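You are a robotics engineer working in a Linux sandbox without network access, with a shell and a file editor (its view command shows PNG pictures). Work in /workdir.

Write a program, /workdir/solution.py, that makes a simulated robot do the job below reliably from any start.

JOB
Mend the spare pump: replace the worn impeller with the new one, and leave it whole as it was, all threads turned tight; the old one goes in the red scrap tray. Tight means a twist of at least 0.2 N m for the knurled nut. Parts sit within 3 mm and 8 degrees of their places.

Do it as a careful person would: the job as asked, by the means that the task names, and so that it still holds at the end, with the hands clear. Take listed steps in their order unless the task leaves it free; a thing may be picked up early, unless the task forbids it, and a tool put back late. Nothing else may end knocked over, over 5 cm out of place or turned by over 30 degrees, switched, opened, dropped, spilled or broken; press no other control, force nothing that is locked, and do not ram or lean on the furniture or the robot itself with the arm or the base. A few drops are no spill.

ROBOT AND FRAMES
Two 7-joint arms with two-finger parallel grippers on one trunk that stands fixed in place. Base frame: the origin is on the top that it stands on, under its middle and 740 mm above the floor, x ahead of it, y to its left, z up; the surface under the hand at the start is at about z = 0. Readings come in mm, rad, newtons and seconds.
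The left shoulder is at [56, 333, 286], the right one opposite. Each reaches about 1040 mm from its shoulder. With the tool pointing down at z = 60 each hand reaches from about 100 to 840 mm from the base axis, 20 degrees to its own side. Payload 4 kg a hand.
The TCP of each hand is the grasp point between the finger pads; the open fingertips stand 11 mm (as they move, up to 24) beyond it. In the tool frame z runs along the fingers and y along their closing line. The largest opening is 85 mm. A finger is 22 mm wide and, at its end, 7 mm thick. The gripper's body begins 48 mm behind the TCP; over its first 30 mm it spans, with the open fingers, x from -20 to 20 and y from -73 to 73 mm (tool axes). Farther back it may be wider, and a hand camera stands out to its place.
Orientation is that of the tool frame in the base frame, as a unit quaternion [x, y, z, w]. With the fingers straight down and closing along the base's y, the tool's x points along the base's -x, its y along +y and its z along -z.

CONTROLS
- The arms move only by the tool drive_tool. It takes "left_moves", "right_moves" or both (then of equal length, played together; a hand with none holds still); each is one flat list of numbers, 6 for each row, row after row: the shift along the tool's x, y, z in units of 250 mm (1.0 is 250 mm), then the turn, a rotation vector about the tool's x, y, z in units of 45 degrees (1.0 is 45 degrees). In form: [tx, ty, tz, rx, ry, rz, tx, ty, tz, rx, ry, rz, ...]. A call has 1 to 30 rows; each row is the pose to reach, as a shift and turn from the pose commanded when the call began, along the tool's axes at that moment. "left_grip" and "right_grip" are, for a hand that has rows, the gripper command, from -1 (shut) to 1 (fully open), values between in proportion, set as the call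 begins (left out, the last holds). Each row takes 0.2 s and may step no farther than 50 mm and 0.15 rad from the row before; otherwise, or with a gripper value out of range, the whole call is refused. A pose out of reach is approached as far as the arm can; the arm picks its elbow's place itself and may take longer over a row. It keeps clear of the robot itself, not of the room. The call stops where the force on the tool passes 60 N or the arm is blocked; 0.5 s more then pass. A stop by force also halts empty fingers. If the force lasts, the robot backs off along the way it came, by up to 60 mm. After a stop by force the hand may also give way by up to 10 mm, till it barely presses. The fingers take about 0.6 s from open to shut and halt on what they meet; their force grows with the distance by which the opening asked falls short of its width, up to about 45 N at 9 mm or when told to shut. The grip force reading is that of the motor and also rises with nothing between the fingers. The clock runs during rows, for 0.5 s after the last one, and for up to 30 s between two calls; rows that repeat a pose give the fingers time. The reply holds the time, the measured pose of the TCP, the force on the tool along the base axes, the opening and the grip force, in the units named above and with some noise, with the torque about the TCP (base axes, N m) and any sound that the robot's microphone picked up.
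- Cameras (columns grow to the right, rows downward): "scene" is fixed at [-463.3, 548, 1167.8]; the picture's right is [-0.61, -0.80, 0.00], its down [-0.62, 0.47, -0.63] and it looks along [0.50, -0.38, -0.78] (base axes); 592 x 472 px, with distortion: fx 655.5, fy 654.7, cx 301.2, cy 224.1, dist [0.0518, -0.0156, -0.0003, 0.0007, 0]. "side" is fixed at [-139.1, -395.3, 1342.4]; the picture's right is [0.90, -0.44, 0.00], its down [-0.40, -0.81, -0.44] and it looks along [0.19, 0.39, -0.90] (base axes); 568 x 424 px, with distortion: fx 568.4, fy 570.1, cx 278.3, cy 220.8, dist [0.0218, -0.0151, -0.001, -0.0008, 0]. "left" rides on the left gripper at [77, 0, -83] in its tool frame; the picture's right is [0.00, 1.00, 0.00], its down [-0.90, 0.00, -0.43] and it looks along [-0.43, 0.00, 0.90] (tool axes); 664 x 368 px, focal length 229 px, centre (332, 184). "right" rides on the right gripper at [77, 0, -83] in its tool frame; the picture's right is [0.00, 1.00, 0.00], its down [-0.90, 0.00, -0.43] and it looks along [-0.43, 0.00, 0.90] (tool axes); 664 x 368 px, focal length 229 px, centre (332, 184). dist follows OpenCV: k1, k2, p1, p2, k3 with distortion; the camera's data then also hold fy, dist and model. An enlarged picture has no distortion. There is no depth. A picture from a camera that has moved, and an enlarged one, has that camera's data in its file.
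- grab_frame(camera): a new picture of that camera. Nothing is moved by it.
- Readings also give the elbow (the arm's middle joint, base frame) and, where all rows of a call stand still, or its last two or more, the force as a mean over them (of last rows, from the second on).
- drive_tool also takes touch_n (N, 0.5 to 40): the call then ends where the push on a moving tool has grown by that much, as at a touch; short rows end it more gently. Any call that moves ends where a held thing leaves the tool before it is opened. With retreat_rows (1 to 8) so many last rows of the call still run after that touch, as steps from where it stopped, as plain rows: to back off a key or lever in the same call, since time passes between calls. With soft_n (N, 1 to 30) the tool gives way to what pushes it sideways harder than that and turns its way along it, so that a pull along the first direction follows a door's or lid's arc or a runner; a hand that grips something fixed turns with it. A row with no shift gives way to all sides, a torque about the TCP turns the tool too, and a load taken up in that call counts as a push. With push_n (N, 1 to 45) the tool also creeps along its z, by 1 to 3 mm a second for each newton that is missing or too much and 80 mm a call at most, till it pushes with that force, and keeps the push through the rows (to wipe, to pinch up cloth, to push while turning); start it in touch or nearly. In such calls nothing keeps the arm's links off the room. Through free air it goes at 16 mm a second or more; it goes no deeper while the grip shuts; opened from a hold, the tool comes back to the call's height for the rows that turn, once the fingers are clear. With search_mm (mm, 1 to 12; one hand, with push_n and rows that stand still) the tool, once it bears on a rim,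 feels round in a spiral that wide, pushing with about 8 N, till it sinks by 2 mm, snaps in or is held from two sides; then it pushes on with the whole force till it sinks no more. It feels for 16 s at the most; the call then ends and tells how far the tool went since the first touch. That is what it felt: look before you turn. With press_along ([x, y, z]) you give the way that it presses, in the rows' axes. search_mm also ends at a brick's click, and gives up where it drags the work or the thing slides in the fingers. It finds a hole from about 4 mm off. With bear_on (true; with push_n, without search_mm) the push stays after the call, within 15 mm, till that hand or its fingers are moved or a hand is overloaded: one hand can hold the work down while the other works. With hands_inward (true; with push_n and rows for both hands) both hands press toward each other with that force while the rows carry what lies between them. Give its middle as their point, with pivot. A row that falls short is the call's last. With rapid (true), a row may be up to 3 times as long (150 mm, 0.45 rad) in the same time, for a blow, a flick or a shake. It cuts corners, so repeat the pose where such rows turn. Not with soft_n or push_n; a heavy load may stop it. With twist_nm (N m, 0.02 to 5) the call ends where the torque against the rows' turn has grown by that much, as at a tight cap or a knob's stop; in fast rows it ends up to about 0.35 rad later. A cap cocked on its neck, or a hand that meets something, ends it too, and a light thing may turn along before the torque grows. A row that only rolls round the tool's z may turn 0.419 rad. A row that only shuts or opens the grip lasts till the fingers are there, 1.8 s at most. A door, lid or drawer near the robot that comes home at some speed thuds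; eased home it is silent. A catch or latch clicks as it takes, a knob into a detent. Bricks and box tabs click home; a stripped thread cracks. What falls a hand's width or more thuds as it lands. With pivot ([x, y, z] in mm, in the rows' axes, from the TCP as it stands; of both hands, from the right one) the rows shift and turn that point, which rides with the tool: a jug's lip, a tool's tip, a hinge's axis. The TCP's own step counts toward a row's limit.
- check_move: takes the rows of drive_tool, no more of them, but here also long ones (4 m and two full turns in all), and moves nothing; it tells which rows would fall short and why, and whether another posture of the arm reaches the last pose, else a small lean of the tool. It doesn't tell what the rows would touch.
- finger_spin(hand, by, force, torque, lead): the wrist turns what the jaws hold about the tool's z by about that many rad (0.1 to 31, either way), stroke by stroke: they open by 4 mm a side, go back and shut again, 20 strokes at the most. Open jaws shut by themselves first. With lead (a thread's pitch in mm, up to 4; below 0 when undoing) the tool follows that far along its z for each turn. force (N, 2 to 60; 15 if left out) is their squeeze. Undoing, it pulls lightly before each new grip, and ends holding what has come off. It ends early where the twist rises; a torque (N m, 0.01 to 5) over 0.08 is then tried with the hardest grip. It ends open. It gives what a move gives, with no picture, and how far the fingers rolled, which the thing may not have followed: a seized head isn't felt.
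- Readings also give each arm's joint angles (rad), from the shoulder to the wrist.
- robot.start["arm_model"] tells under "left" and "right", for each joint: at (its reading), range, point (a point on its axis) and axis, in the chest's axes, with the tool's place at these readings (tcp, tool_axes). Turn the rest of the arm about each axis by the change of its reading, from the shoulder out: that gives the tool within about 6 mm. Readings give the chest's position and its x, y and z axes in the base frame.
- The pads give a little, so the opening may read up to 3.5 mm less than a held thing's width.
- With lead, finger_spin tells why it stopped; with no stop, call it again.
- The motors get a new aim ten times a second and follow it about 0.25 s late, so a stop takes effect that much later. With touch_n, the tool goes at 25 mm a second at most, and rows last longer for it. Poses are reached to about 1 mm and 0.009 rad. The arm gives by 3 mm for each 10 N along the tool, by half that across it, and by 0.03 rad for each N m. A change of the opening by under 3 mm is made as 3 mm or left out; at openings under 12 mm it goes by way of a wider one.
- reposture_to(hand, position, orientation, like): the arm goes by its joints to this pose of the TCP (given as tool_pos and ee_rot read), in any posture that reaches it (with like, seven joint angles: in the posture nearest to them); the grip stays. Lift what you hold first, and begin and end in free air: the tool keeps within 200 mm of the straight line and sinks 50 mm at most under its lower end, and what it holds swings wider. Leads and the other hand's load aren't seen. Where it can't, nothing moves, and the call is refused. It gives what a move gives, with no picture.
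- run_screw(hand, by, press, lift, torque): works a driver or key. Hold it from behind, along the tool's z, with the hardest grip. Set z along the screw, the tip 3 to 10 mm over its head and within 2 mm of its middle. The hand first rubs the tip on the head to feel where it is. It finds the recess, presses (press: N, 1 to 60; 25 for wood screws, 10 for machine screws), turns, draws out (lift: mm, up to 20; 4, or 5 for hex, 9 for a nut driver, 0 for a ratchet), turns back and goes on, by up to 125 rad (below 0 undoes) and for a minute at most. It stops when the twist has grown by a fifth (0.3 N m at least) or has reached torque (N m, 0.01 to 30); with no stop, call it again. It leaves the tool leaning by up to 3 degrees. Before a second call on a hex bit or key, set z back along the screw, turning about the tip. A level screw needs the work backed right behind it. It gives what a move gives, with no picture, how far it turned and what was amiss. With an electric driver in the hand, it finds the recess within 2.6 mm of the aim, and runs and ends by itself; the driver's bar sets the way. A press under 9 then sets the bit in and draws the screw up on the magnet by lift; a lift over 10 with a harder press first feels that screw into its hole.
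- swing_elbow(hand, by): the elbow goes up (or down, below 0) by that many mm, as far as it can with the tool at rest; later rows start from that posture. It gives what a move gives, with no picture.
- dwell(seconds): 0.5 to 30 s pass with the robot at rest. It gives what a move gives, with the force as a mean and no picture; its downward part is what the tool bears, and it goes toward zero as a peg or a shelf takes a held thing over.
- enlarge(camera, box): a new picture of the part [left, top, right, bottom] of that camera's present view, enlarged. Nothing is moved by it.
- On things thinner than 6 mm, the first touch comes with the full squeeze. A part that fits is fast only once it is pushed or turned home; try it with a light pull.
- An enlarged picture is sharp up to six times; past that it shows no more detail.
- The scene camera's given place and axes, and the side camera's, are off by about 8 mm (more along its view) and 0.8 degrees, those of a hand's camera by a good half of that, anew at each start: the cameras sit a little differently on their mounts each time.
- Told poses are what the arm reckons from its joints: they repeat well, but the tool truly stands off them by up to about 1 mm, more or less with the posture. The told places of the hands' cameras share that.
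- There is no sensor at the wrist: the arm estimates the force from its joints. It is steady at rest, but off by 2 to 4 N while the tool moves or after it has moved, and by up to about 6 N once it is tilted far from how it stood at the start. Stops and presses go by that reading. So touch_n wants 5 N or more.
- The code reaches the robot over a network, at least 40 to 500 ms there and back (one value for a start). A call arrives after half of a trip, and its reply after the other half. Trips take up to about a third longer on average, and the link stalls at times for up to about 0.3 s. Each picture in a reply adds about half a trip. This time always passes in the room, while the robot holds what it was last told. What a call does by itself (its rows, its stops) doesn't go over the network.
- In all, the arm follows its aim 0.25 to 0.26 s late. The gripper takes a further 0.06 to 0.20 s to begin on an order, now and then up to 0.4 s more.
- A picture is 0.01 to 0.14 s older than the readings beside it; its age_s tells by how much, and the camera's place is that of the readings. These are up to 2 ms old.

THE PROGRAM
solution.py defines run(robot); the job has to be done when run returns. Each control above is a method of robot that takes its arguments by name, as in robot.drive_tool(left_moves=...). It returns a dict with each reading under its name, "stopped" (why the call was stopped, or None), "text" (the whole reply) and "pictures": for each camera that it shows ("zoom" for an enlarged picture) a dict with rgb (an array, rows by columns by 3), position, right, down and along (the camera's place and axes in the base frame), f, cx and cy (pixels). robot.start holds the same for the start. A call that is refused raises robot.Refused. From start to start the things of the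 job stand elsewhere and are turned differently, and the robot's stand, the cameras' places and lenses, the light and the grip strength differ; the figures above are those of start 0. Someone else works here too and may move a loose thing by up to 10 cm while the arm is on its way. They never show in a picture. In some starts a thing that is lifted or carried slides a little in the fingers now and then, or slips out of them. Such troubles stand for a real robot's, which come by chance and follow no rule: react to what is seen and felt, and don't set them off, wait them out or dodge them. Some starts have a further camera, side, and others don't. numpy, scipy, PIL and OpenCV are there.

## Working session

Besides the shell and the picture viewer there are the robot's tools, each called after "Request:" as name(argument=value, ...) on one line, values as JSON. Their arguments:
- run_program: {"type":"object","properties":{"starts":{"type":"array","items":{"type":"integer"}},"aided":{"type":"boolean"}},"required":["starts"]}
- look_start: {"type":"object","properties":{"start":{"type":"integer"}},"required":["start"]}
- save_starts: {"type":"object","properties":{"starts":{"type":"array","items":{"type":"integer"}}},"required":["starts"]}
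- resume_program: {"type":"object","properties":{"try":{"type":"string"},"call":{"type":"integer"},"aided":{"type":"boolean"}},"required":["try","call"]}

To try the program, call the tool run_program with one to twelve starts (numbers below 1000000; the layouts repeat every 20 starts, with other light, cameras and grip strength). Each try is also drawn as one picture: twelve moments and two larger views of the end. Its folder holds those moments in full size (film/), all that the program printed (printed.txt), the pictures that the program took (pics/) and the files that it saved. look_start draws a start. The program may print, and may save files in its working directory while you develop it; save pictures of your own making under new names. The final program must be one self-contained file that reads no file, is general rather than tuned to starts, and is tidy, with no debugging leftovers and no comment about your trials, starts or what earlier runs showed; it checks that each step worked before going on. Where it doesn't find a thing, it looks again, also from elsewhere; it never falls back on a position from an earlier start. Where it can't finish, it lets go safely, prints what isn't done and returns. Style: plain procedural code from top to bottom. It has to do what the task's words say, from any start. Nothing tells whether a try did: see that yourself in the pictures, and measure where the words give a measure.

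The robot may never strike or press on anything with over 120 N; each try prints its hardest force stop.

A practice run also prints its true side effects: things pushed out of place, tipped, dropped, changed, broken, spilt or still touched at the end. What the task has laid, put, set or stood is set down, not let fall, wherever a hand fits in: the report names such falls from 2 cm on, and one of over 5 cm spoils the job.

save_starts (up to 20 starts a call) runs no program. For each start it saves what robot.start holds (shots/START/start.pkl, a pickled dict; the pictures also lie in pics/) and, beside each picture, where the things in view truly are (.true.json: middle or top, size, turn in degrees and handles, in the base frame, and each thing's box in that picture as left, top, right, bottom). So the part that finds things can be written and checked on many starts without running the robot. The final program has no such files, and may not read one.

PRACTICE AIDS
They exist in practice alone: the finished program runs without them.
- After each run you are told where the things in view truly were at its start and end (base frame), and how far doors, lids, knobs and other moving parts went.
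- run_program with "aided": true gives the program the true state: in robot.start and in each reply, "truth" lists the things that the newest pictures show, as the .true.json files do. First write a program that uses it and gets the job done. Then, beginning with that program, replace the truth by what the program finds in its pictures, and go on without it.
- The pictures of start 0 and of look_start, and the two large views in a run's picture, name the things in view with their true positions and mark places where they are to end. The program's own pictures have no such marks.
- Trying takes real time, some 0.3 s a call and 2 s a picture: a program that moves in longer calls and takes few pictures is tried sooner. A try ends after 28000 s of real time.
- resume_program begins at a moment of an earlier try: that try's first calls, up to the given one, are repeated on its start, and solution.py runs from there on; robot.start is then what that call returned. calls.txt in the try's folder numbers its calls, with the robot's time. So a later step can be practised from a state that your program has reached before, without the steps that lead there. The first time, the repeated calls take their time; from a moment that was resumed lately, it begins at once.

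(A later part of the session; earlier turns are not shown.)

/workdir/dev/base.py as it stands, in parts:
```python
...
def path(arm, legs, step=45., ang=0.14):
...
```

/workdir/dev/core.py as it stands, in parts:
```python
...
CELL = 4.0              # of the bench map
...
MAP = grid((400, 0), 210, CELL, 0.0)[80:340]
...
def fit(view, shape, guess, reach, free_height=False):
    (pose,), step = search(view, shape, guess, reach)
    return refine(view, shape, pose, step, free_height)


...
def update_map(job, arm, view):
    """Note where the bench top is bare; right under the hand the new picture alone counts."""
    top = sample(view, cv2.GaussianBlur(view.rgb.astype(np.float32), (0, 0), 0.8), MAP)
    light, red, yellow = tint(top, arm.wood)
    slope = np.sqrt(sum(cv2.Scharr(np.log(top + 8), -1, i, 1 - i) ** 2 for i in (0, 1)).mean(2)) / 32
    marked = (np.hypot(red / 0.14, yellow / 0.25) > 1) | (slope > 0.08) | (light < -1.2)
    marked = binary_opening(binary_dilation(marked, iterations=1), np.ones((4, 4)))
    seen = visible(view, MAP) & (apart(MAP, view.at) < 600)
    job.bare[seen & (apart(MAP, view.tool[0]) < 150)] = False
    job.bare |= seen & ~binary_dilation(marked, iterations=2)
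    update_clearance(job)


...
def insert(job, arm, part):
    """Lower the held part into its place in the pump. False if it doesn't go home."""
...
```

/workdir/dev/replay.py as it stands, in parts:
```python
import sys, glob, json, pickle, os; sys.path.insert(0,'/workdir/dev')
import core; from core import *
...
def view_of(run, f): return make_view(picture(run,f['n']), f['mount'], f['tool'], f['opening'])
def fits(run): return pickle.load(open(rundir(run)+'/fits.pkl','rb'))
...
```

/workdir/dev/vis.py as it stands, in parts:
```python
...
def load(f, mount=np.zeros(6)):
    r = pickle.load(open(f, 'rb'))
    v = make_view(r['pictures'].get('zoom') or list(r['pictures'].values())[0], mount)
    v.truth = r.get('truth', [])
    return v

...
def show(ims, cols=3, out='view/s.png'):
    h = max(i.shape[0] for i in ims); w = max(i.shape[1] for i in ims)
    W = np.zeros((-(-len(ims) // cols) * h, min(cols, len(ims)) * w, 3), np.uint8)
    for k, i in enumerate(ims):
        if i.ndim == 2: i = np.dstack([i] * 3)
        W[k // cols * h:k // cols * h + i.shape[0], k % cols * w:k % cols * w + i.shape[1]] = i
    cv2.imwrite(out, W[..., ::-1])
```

View /workdir/view/s.png

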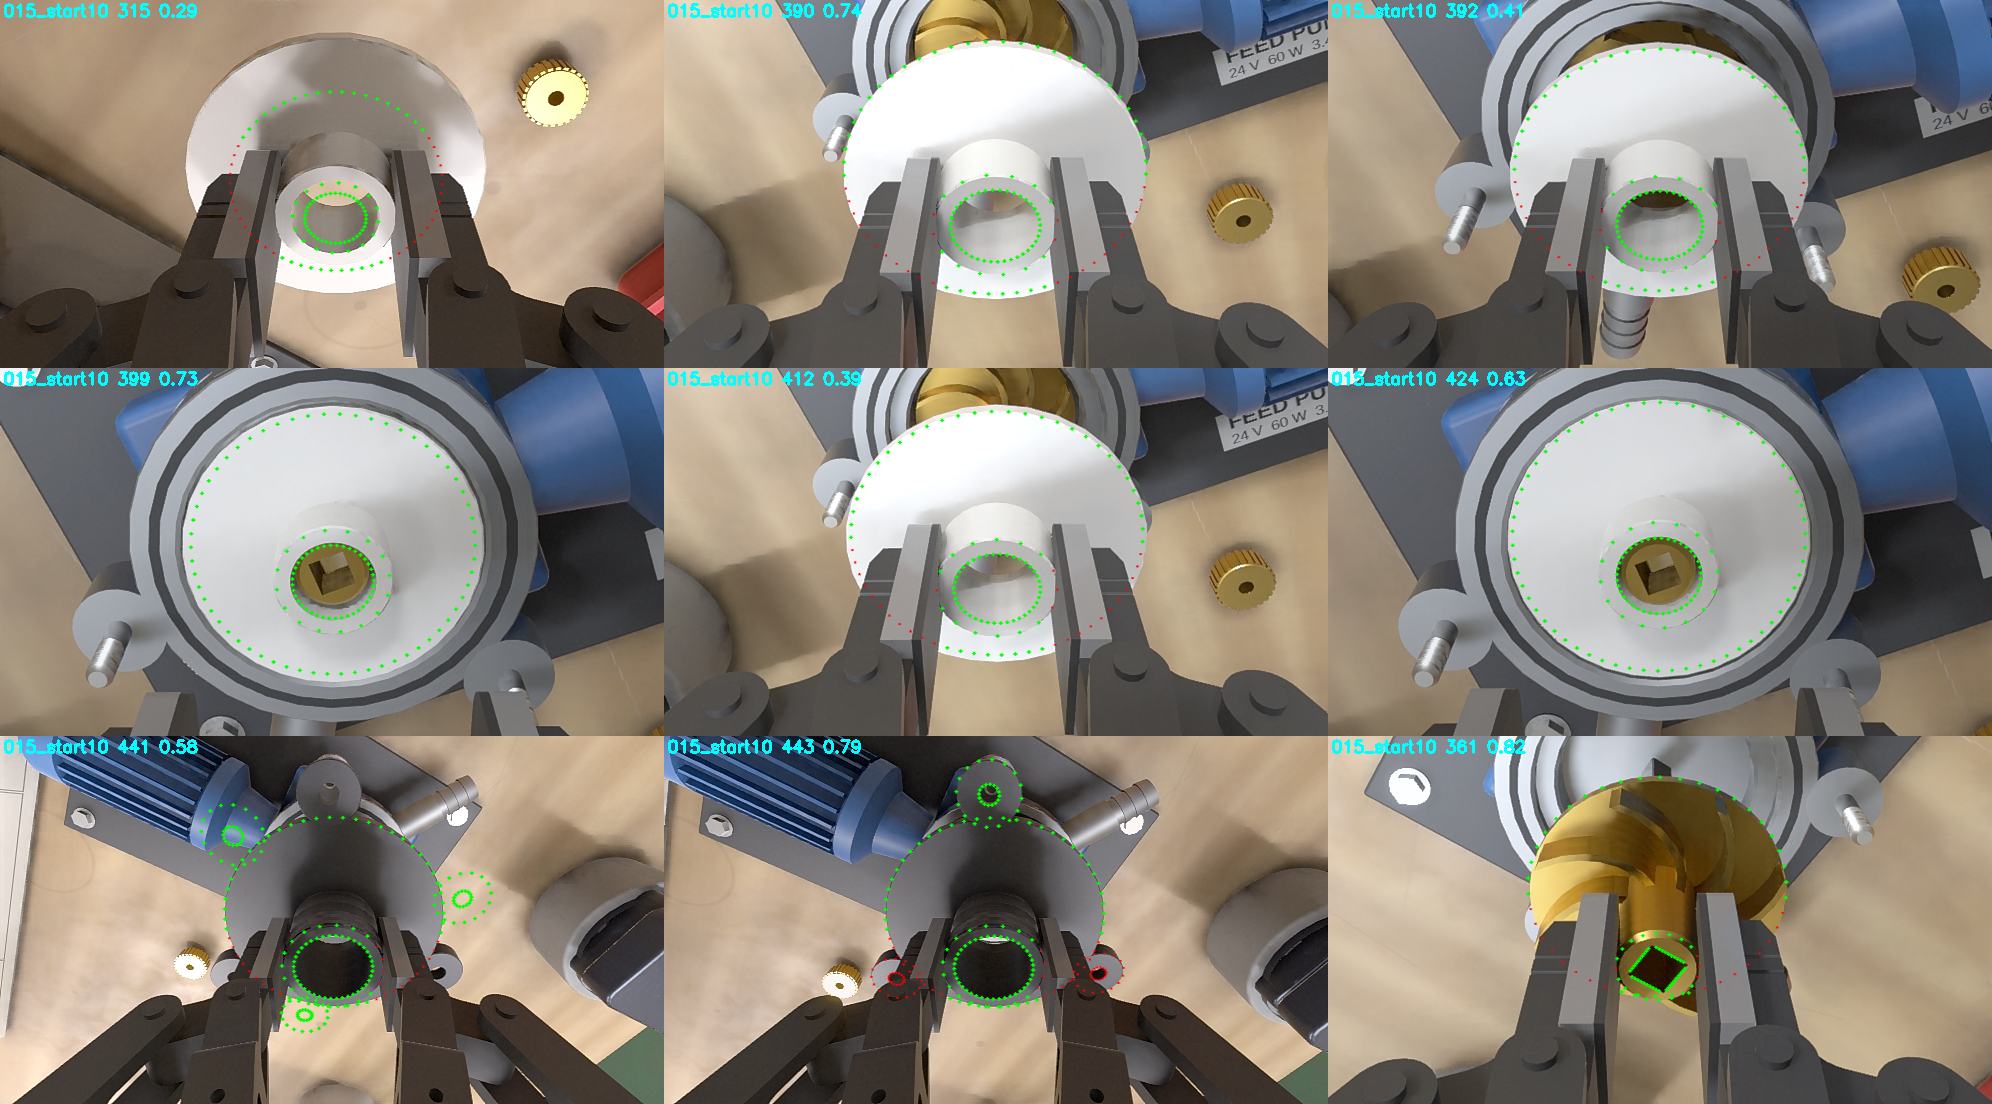

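```bash
cd /workdir && cat > dev/t_dbg.py <<'EOF'
import sys; sys.path.insert(0,'dev')
from replay import *
F=fits('015_start10')
import core
_ls=core.least_squares
def ls(fun,x,**k):
    r=_ls(fun,x,**k); print('  ls',x,'->',r.x,'cost %.2f'%r.cost,r.nfev,r.status,'cost0 %.2f'%(_ls(fun,x,max_nfev=1,**k).cost)); return r
core.least_squares=ls
for n in (399,392,315):
    f=[f for f in F if f['n']==n][0]; v=view_of('015_start10',f); sh=getattr(core,f['shape'])
    print(n,f['guess'],f['truth']); print(fit(v,sh,f['guess'],f['reach'],True)); print(fit(v,sh,f['guess'],f['reach'],False)[1])
EOF
python3 dev/t_dbg.py
```

```text
399 [209.6  49.9  45.3   0.9] (array([210.,  49.,  44.,   1.]), 0)
  ls [209.6  49.2  45.3   0.9] -> [207.1  42.5  30.8   1.3] cost 1.30 23 2 cost0 4.35
  ls [207.1  42.5  30.8   1.3] -> [208.5  46.8  39.7   1.3] cost 2.91 105 2 cost0 4.77
  ls [208.5  46.8  39.7   1.3] -> [209.1  48.   42.6   1.3] cost 0.62 22 2 cost0 1.52
  ls [209.1  48.   42.6   1.3] -> [207.6  44.3  34.7   0.9] cost 0.53 18 2 cost0 0.84
(array([207.6,  44.3,  34.7,   0.9]), 0.7341439723968506)
  ls [209.6  49.2  45.3   0.9] -> [209.5  48.7  45.3   1. ] cost 3.14 9 2 cost0 4.35
  ls [209.5  48.7  45.3   1. ] -> [209.4  48.7  45.3   0.9] cost 2.23 6 2 cost0 2.27
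  ls [209.4  48.7  45.3   0.9] -> [209.4  48.6  45.3   0.9] cost 1.27 11 2 cost0 1.29
  ls [209.4  48.6  45.3   0.9] -> [209.4  48.6  45.3   0.9] cost 1.03 6 2 cost0 1.06
0.7109237909317017
392 [209.9  49.3  68.    0.9] (array([210.,  49.,  66.,   1.]), 0)
  ls [209.9  48.6  68.    0.9] -> [207.9  43.7  61.2   0.6] cost 2.77 23 2 cost0 3.50
  ls [207.9  43.7  61.2   0.6] -> [209.   46.6  64.9   0.5] cost 1.05 40 2 cost0 4.11
  ls [209.   46.6  64.9   0.5] -> [207.4  42.5  59.4   0.9] cost 0.68 16 2 cost0 0.92
  ls [207.4  42.5  59.4   0.9] -> [209.   46.5  64.7   0.9] cost 0.65 75 2 cost0 1.11
(array([209. ,  46.5,  64.7,   0.9]), 0.41322118043899536)
  ls [209.9  48.6  68.    0.9] -> [209.9  48.9  68.    0.9] cost 3.00 20 2 cost0 3.50
  ls [209.9  48.9  68.    0.9] -> [209.9  48.9  68.    0.9] cost 2.29 15 2 cost0 2.29
  ls [209.9  48.9  68.    0.9] -> [209.9  48.9  68.    0.9] cost 0.81 17 2 cost0 0.81
  ls [209.9  48.9  68.    0.9] -> [209.9  48.9  68.    0.9] cost 0.66 23 2 cost0 0.66
0.7454829812049866
315 [ 452.5 -187.7  108.5    0.1] (array([ 452. , -187. ,  107. ,    0.2]), 0)
  ls [ 451.1 -187.7  108.5    0.1] -> [ 447.3 -182.4   99.3   -0.3] cost 2.90 20 2 cost0 4.80
  ls [ 447.3 -182.4   99.3   -0.3] -> [ 433.9 -162.9   67.9    0.5] cost 2.68 30 2 cost0 4.75
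  ls [ 433.9 -162.9   67.9    0.5] -> [ 433.2 -161.7   66.     0.3] cost 0.41 14 2 cost0 0.44
  ls [ 433.2 -161.7   66.     0.3] -> [ 433.  -161.4   65.6    0.2] cost 0.40 16 2 cost0 0.44
(array([ 433. , -161.4,   65.6,    0.2]), 0.2947244942188263)
  ls [ 451.1 -187.7  108.5    0.1] -> [ 451.3 -188.1  108.5    0.1] cost 3.67 25 2 cost0 4.80
  ls [ 451.3 -188.1  108.5    0.1] -> [ 451.4 -188.1  108.5    0.1] cost 2.49 11 2 cost0 2.50
  ls [ 451.4 -188.1  108.5    0.1] -> [ 451.4 -188.1  108.5    0.1] cost 0.65 14 2 cost0 0.69
  ls [ 451.4 -188.1  108.5    0.1] -> [ 451.4 -188.1  108.5    0.2] cost 0.51 6 2 cost0 0.51
0.7771040201187134
```

```bash
cd /workdir && cat > dev/showmap.py <<'EOF'
import sys; sys.path.insert(0,'/workdir/dev')
from replay import *
ims=[]
for f in sys.argv[1:]:
    st=pickle.load(open(f,'rb'))
    im=np.dstack([np.clip(st['clearance']*1.5,0,255)*.6+st['bare']*90]*3).astype(np.uint8); im[~st['bare']]=(150,0,0); im[(st['clearance']==0)]=(255,0,0)
    im[np.abs(st['clearance']-115)<3]=(0,0,255); im=im.copy()
    for p,r in zip(st['poses'],(67,75,66,34,27,27,13,13,13)):
        if p is not None:
            c=(p[:2]-MAP[0,0,:2])/CELL; cv2.circle(im,(int(c[1]),int(c[0])),int(r/CELL),(0,255,0),1)
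    im=cv2.resize(im[::-1,::-1],None,fx=1.2,fy=1.2); cv2.putText(im,f.split('runs/')[-1],(3,14),0,.45,(255,255,0),1); ims.append(im)
show(ims,4,'/workdir/view/s.png')
EOF
ls runs/015_start10/state*; python3 dev/showmap.py $(ls runs/015_start10/state* | sed -n '1p;2p;4p;6p')
```

```text
runs/015_start10/state_0048_locate_work.pkl
runs/015_start10/state_0124_take_off.pkl
runs/015_start10/state_0195_take_off.pkl
runs/015_start10/state_0273_take_off.pkl
runs/015_start10/state_0296_take_off.pkl
runs/015_start10/state_0319_take_off.pkl
runs/015_start10/state_0345_scrap.pkl
runs/015_start10/state_0373_put_in.pkl
runs/015_start10/state_0424_put_in.pkl
runs/015_start10/state_0450_put_in.pkl
runs/015_start10/state_0476_put_in.pkl
runs/015_start10/state_0588_screw_down.pkl
runs/015_start10/state_0610_put_in.pkl
runs/015_start10/state_0827_screw_down.pkl
runs/015_start10/state_0852_put_in.pkl
runs/015_start10/state_1002_screw_down.pkl
runs/015_start10/state_1005_end.pkl
```

View /workdir/view/s.png

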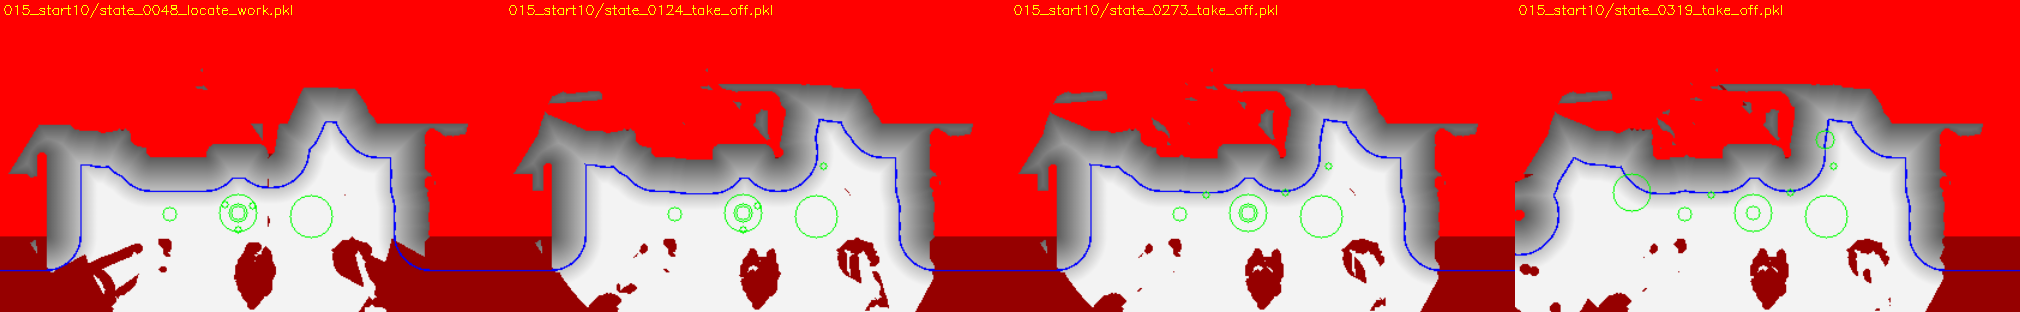

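```bash
cd /workdir && wc -l dev/core.py && sed -n 1,420p dev/core.py
```

```text
1035 dev/core.py
"""Mend the spare pump: open it, swap the worn impeller for the new one, close it, tighten the nuts.

All things are found with the hand cameras, by fitting their edges to enlarged pictures.
Lengths are in mm and angles in rad. A pose is [x, y, z of the thing's underside, yaw].
"""
from types import SimpleNamespace as Record

import cv2
import numpy as np
from scipy.ndimage import binary_dilation, binary_opening, distance_transform_edt
from scipy.optimize import least_squares
from scipy.spatial.transform import Rotation

UPPER_ARM, FOREARM, WRIST_TO_TCP, SHOULDER_Z = 420.8, 314.3, 309.5, 285.8
FINGERTIP = 24.0        # how far the nearly shut fingers reach beyond the TCP
CARRY_Z = 138.0         # TCP height at which a held part clears the pump
HIGH_Z = 345.0          # TCP height at which it clears everything on the bench
LEANS = (0.0, -0.17, 0.17, -0.35, 0.35)
STUD_RADIUS, STUD_ANGLES = 54.0, np.radians([60, 180, 300])
PITCH = 1.0
THREAD = 6.0            # a nut's travel from the thread's start to its seat
TIGHT = 0.32            # N m; the job asks for 0.2
TRAY_FLOOR = 4.0
GOOD_FIT = 0.45
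CELL = 4.0              # of the bench map
STATIONS = [(330, 220), (330, -220), (540, 330), (540, -330), (180, 100), (180, -100),
            (520, 0), (300, 540), (300, -540)]


class Trouble(Exception):
    """A step can't be done."""


class Slipped(Trouble):
    """The part is no longer in the fingers."""


# ---------------------------------------------------------------- geometry

def wrap(angle, period=2 * np.pi):
    return (angle + period / 2) % period - period / 2


def spun(yaw):
    return Rotation.from_euler('z', yaw).as_matrix()


def heading(angle):
    return np.array([np.cos(angle), np.sin(angle)])


def apart(points, point):
    """Level distance."""
    return np.linalg.norm(np.asarray(points)[..., :2] - np.asarray(point)[:2], axis=-1)


def grid(centre, n, step, z):
    line = np.arange(-n, n + 1) * step
    x, y = np.meshgrid(line + centre[0], line + centre[1], indexing='ij')
    return np.dstack([x, y, np.full(x.shape, z)])


def placed(edges, pose):
    """Edge points are rows of a position and a level normal."""
    turn = spun(pose[3])
    return np.c_[edges[:, :3] @ turn.T + pose[:3], edges[:, 3:] @ turn.T]


def ring(radius, z, n, centre=(0, 0)):
    normal = heading(np.linspace(0, 2 * np.pi, n, endpoint=False)).T
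    return np.c_[centre + radius * normal, np.full(n, z), normal, np.zeros(n)]


def square(half, z, n):
    side = np.array([[half, t * half, z, 1, 0, 0] for t in np.linspace(-0.75, 0.75, n)])
    return np.vstack([placed(side, [0, 0, 0, k * np.pi / 2]) for k in range(4)])


def at_studs(radius, z, n):
    return np.vstack([ring(radius, z, n, STUD_RADIUS * heading(a)) for a in STUD_ANGLES])


def stud_pose(pump, k):
    return np.array([*(pump[:2] + STUD_RADIUS * heading(pump[3] + STUD_ANGLES[k])), NUT.seat, 0])


# Shapes. period: the turn after which it looks the same (0 if round); marks: the radius of
# the edges that show its turn; step: of the search; hold: TCP height over its underside when
# gripped; seat and entry: its underside's height at home in the pump, and just clear of it.
NUT = Record(edges=np.vstack([ring(13, 14.4, 44), ring(3.2, 15, 40)]),
             radius=13, height=15, period=0, marks=0, step=0.4,
             hold=27, width=25.7, opening=38, seat=56, entry=71)
COVER = Record(edges=np.vstack([ring(46, 8, 60), ring(13.6, 36, 40), ring(17.6, 36, 20),
                                at_studs(11.5, 8, 16), at_studs(3.6, 8, 16)]),
               radius=66, height=36, period=2 * np.pi / 3, marks=54, step=1.0,
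               hold=38, width=34.8, opening=52, seat=48, entry=72)
PLATE = Record(edges=np.vstack([ring(34, 2, 60), ring(9.1, 18, 40), ring(12.7, 18, 16)]),
               radius=34, height=18, period=0, marks=0, step=0.7,
               hold=29, width=25.6, opening=42, seat=44, entry=62)
IMPELLER = Record(edges=np.vstack([ring(27, 2, 44), ring(7.5, 25.5, 20), square(3.9, 26, 10)]),
                  radius=27, height=26, period=np.pi / 2, marks=5, step=0.5,
                  hold=37.5, width=15.8, opening=32, seat=32, entry=52)
PUMP = Record(edges=np.vstack([ring(46, 56, 30), ring(13.6, 84, 20), at_studs(12.7, 70.5, 20)]),
              radius=67, height=84, period=2 * np.pi / 3, marks=54, step=1.5)
TRAY = Record(half_size=np.array([75, 60]), radius=96)
MAP = grid((400, 0), 210, CELL, 0.0)[80:340]


# ---------------------------------------------------------------- arm motion

def make_arm(robot, name):
    """p and R are the commanded pose of the TCP; mount corrects the camera's told place."""
    picture = robot.start['pictures'][name]
    foot = np.array(robot.start['arm_model'][name]['point'][0][:2])
    arm = Record(robot=robot, name=name, reply=robot.start, foot=foot, side=np.sign(foot[1]),
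                 yaw=0.0, lean=0.0, parked=False, load=None, offset=None,
                 mount=np.zeros(6), pump=None, wood=None)
    resync(arm)
    arm.lens = Record(at=(picture['position'] - arm.p) @ arm.R, axes=arm.R.T @ camera_axes(picture),
                      f=picture['f'], centre=np.array([picture['cx'], picture['cy']]),
                      size=np.array(picture['rgb'].shape[1::-1]))
    return arm


def reading(arm, key):
    return np.array(arm.reply[f'{arm.name}_{key}'], float)


def measured(arm):
    return reading(arm, 'tool_pos'), Rotation.from_quat(reading(arm, 'ee_rot')).as_matrix()


def measured_yaw(arm):
    across = measured(arm)[1][:, 1]
    return arm.yaw + wrap(np.arctan2(-across[0], across[1]) - arm.yaw)


def resync(arm):
    arm.p, arm.R = measured(arm)
    arm.yaw = measured_yaw(arm)


def tool_axes(yaw, lean=0.0):
    """Fingers down, the camera on the side of -heading(yaw), leaning about the closing line."""
    return spun(yaw) @ Rotation.from_euler('y', lean).as_matrix() @ np.diag([-1.0, 1.0, -1.0])


def bearing(arm, p):
    return np.arctan2(p[1] - arm.foot[1], p[0] - arm.foot[0])


def easy_yaw(arm, p):
    """The yaw with the wrist in the middle of its range."""
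    return bearing(arm, p) + np.pi


def reach_limits(z, lean=0.0):
    """Least and greatest distance of the TCP from the arm's foot."""
    up = z + WRIST_TO_TCP * np.cos(lean) - SHOULDER_Z
    return np.sqrt(np.maximum(np.array([252.0, 718.0]) ** 2 - up ** 2, 0)) + WRIST_TO_TCP * np.sin(lean)


def reaches(arm, points, z, lean=0.0):
    distance = apart(points, arm.foot)
    return (distance > max(reach_limits(z, lean)[0], 120)) & (distance < reach_limits(max(z, CARRY_Z), lean)[1])


def hop(arm, p, yaw, lean=0.0):
    """Go by the joints to a pose, with the elbow straight up."""
    out = apart(p, arm.foot) - WRIST_TO_TCP * np.sin(lean)
    up = p[2] + WRIST_TO_TCP * np.cos(lean) - SHOULDER_Z
    elbow = np.arccos(np.clip((out ** 2 + up ** 2 - UPPER_ARM ** 2 - FOREARM ** 2) / (2 * UPPER_ARM * FOREARM), -1, 1))
    shoulder = np.arctan2(out, up) - np.arctan2(FOREARM * np.sin(elbow), UPPER_ARM + FOREARM * np.cos(elbow))
    like = [-arm.side * bearing(arm, p), shoulder, 0, elbow, 0, np.pi - shoulder - elbow - lean,
            -arm.side * wrap(yaw - easy_yaw(arm, p))]
    p, R = np.array(p[:3], float), tool_axes(yaw, lean)
    arm.reply = arm.robot.reposture_to(hand=arm.name, position=p.tolist(), like=np.array(like).tolist(),
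                                       orientation=Rotation.from_matrix(R).as_quat().tolist())
    arm.p, arm.R, arm.yaw, arm.lean, arm.parked = p, R, yaw, lean, False
    if arm.reply['stopped']:
        resync(arm)
        check_load(arm)
        raise Trouble(f'the {arm.name} arm was stopped: {arm.reply["stopped"]}')


def rows(shift, turn, n):
    return (np.arange(1, n + 1)[:, None] / n * np.r_[shift / 250, turn / (np.pi / 4)]).ravel().tolist()


def can_move(arm, shift, turn=0.0):
    """Whether a shift (base axes) and a turn of the yaw are in reach."""
    moves = rows(np.array(shift) @ arm.R, np.array([0, 0, -turn]), 5)
    return 'every row is in reach' in arm.robot.check_move(**{f'{arm.name}_moves': moves})['text']


def drive(arm, shift, turn, n, **options):
    """Shift and turn in the tool's axes, in n rows. False if the move ended early."""
    arm.reply = arm.robot.drive_tool(**{f'{arm.name}_moves': rows(shift, turn, n)}, **options)
    arm.p, arm.R = arm.p + arm.R @ shift, arm.R @ Rotation.from_rotvec(turn).as_matrix()
    done = not arm.reply['stopped'] and not any('out of reach' in key for key in arm.reply)
    if not done or 'push_n' in options:
        resync(arm)
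    check_load(arm)
    return done


def go(arm, p, yaw=None, step=45.0, **options):
    """Move along a straight line."""
    arm.yaw = arm.yaw if yaw is None else arm.yaw + wrap(yaw - arm.yaw)
    shift = (np.array(p[:3]) - arm.p) @ arm.R
    turn = Rotation.from_matrix(arm.R.T @ tool_axes(arm.yaw, arm.lean)).as_rotvec()
    n = max(min(np.linalg.norm(shift) / step, 29), np.linalg.norm(turn) / 0.14)
    return drive(arm, shift, turn, int(n) + 1, **options)


def go_to_height(arm, z, **options):
    return go(arm, [*arm.p[:2], z], **options)


def settle(arm, p, yaw=None, within=0.4):
    """Move to p and correct by the measured position."""
    go(arm, p, yaw)
    for _ in range(3):
        miss = measured(arm)[0] - p[:3]
        if np.hypot(*miss[:2]) < within and abs(miss[2]) < 1:
            return
        arm.p = measured(arm)[0]
        go(arm, p)


def roll(arm, yaw, rise=0.0, **options):
    """Turn the upright tool to this yaw; returns how far it went."""
    start, turn = arm.yaw, yaw - arm.yaw
    arm.yaw += turn / 2
    if drive(arm, np.array([0, 0, -rise]), np.array([0, 0, -turn]), int(abs(turn) / 0.4) + 1, **options):
        arm.yaw = yaw
    return arm.yaw - start


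def set_fingers(arm, width):
    arm.load = None
    drive(arm, np.zeros(3), np.zeros(3), 1, **{f'{arm.name}_grip': width / 42.5 - 1})


def holds(arm, part):
    return abs(reading(arm, 'grip_width') - part.shape.width) < 3


def check_load(arm):
    part = arm.load
    if part and (not holds(arm, part) or 'left the' in (arm.reply['stopped'] or '')):
        arm.load = None
        part.pose[:3] = [*measured(arm)[0][:2], 0]
        raise Slipped(f'the {part.name} slipped out of the fingers')


# ---------------------------------------------------------------- pictures

def camera_axes(picture):
    return np.array([picture['right'], picture['down'], picture['along']], float).T


def mounted(view, mount):
    at, axes = view.told
    view.at, view.axes = at + axes @ mount[:3], axes @ Rotation.from_rotvec(mount[3:]).as_matrix()
    return view


def project(view, points):
    local = (points - view.at) @ view.axes
    return view.centre + view.f * local[..., :2] / np.maximum(local[..., 2:], 1.0)


def on_level(view, pixel, z):
    ray = view.axes @ np.r_[(pixel - view.centre) / view.f, 1]
    return view.at + ray * (z - view.at[2]) / ray[2]


def sample(view, image, points):
    pixels = (project(view, points) - 0.5).astype(np.float32)
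    return cv2.remap(image, pixels[..., 0], pixels[..., 1], cv2.INTER_LINEAR, borderMode=cv2.BORDER_REPLICATE)


def pixel_size(view, point):
    return np.linalg.norm(point[:3] - view.at) / view.f


def look(arm, pose=None, radius=0.0, height=0.0):
    """A picture of the hand's camera, enlarged to an upright cylinder at the pose."""
    p, R = measured(arm)
    lens, half, middle = arm.lens, arm.lens.size / 2, arm.lens.size / 2
    if pose is not None:
        camera = mounted(Record(told=(p + R @ lens.at, R @ lens.axes), f=lens.f, centre=lens.centre), arm.mount)
        outline = placed(np.vstack([ring(radius, 0, 24), ring(radius, height, 24)]), pose)
        pixels = project(camera, outline[:, :3]).clip(0, lens.size)
        half = half * np.clip((np.ptp(pixels, axis=0) / lens.size).max(), 1 / 6, 1)
        middle = np.clip((pixels.min(0) + pixels.max(0)) / 2, half, lens.size - half)
    box = np.r_[middle - half, middle + half].round().astype(int).tolist()
    picture = arm.robot.enlarge(camera=arm.name, box=box)['pictures']['zoom']
    return make_view(picture, arm.mount, (p, R), reading(arm, 'grip_width'))


def make_view(picture, mount, tool, opening):
    view = Record(rgb=picture['rgb'], f=picture['f'], centre=np.array([picture['cx'], picture['cy']]),
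                  told=(np.array(picture['position'], float), camera_axes(picture)), tool=tool, opening=opening)
    view.tone = cv2.GaussianBlur(np.sqrt(view.rgb.astype(np.float32) + 6), (0, 0), 0.9)
    return mounted(view, mount)


def visible(view, points):
    """Which points are in the picture and not behind a finger."""
    pixels = project(view, points)
    seen = ((pixels > 2) & (pixels < np.array(view.rgb.shape[1::-1]) - 2)).all(-1)
    p, R = view.tool
    eye, ray = (view.at - p) @ R, (points - view.at) @ R
    for x in (11, 0, -11):
        at = eye + ray * np.clip((eye[0] - x) / np.maximum(-ray[..., :1], 1e-3), 0, 1)
        back, out = FINGERTIP + 1 - at[..., 2], np.abs(at[..., 1]) - view.opening / 2
        seen &= ~((np.abs(at[..., 0]) < 12) & (back > 0) & (out > -1) & (out < 9 + 0.6 * back))
    return seen


def edge_field(view, points, step):
    """Edges on a level grid: complex numbers up to size 1, at twice the angle of the normal."""
    blur = 0.6 * step / pixel_size(view, points.mean((0, 1)))
    top = sample(view, cv2.GaussianBlur(view.tone, (0, 0), blur), points)
    slope = (cv2.Scharr(top, -1, 0, 1) + 1j * cv2.Scharr(top, -1, 1, 0)) / 32
    field = (slope * slope).mean(2)
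    return (field / (np.abs(field) + 0.015) * visible(view, points)).astype(np.complex64)


def search(view, shape, guess, reach, count=1):
    """The poses within reach of the guess at which the shape's edges match best, and the step."""
    step = max(shape.step, pixel_size(view, guess), reach / 150)
    n, margin = int(reach / step) + 1, int(shape.radius / step) + 2
    levels = shape.edges[:, 2]
    fields = {z: edge_field(view, grid(guess, n + margin, step, guess[2] + z), step) for z in set(levels)}
    yaws = guess[3] + shape.period * np.linspace(-0.5, 0.5, int(shape.period * shape.marks / step / 1.3) + 2)[1:]
    scores = np.zeros((len(yaws), 2 * n + 1, 2 * n + 1), np.float32)
    for score, yaw in zip(scores, yaws):
        edges = placed(shape.edges, [0, 0, 0, yaw])
        cells = margin + np.round(edges[:, :2] / step).astype(int)
        normals = ((edges[:, 3] - 1j * edges[:, 4]) ** 2).astype(np.complex64)
        for (i, j), z, normal in zip(cells, levels, normals):
            score += (fields[z][i:i + 2 * n + 1, j:j + 2 * n + 1] * normal).real
    best, places, poses = scores.max(0), grid(guess, n, step, guess[2]), []
    for _ in range(count):
        i, j = np.unravel_index(best.argmax(), best.shape)
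        poses.append(np.array([*places[i, j], yaws[scores[:, i, j].argmax()]]))
        best[apart(places, places[i, j]) < shape.radius] = -np.inf
    return poses, step


def refine(view, shape, start, step, free_height=False):
    """Pull the pose onto the nearest edges. Also gives the share of its edges that were met."""
    pose, pixel = start, pixel_size(view, start)
    stiffness = np.array([0.01, 0.01, 0.05 if free_height else 100, 0.1])
    for window in (1.5 * step + 2 * pixel, step + 2 * pixel, 0.3 + 1.5 * pixel, 0.2 + 1.5 * pixel):
        seen = visible(view, placed(shape.edges, pose)[:, :3])
        if seen.mean() < 0.3:
            return pose, 0.0
        edges = placed(shape.edges[seen], pose)
        offsets = np.linspace(-1.5, 1.5, 41)
        normals = edges[:, None, 3:]
        probes = edges[:, None, :3] + window * offsets[:, None] * normals
        slope = np.linalg.norm(sample(view, view.tone, probes + 0.7 * pixel * normals)
                               - sample(view, view.tone, probes - 0.7 * pixel * normals), axis=2)
        peaks = np.pad(slope[:, 1:-1] * (slope[:, 1:-1] >= np.maximum(slope[:, :-2], slope[:, 2:])), ((0, 0), (1, 1)))
        chosen = np.arange(len(edges)), (np.sqrt(peaks) * np.exp(-offsets ** 2 / 2)).argmax(1)
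        weight = peaks[chosen] / (peaks[chosen] + 0.2)
        rays = (probes[chosen] - view.at) / (probes[chosen][:, 2:] - view.at[2])

        def gaps(trial):
            model = placed(shape.edges[seen], trial)
            return ((view.at + rays * (model[:, 2:3] - view.at[2]) - model[:, :3]) * model[:, 3:]).sum(1)

        pose = least_squares(lambda trial: np.r_[gaps(trial) * weight, (trial - start) * stiffness],
                             pose, loss='cauchy', f_scale=window / 4).x
    return pose, float((weight * (np.abs(gaps(pose)) < 0.25 + 0.8 * pixel)).mean())


def fit(view, shape, guess, reach, free_height=False):
    (pose,), step = search(view, shape, guess, reach)
    return refine(view, shape, pose, step, free_height)


def tint(rgb, wood):
    """Lightness, redness and yellowness against the bench top."""
    ratio = np.log((rgb + 8.0) / (wood + 8.0))
    return ratio.mean(-1), ratio[..., 0] - ratio[..., 1], ratio[..., 1] - ratio[..., 2]


def wood_colour(view):
    """The commonest colour under the camera."""
    points = grid(view.tool[0], 50, 5.0, 0.0)
    rgb = sample(view, cv2.blur(view.rgb, (3, 3)), points)[visible(view, points)][::7].astype(float)
    hues = np.c_[tint(rgb, np.zeros(3))[1:]]
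    alike = np.linalg.norm(hues[:, None] - hues, axis=2) < 0.07
    return np.median(rgb[alike[alike.sum(1).argmax()]], axis=0)


def tint_at(arm, view, point, radius):
    rgb = sample(view, view.rgb, grid(point, 8, radius / 12, point[2])).reshape(-1, 3)
    return tint(np.median(rgb, axis=0), arm.wood)


def colour_of(arm, view, shape, pose):
    light, red, yellow = tint_at(arm, view, pose[:3] + [0, 0, shape.edges[0, 2]], shape.edges[0, 0])
    if red > 0.2 and red > yellow:
        return 'red'
    return 'brass' if yellow + light > -0.2 else 'dull'


def see_tray(arm, view, centre, reach):
    """The pose of the oblong that best covers what is red; dark things may hide a part of it."""
    points = grid(centre, int((reach + TRAY.radius) / CELL), CELL, 18.0)
    light, red, yellow = tint(sample(view, view.rgb, points), arm.wood)
    votes = np.where((red > 0.2) & (red > yellow), 1.0, -1.0 * (light > -0.6)) * visible(view, points)
    best, pose = 0.4, None
    for yaw in np.arange(0, np.pi, 0.1):
```

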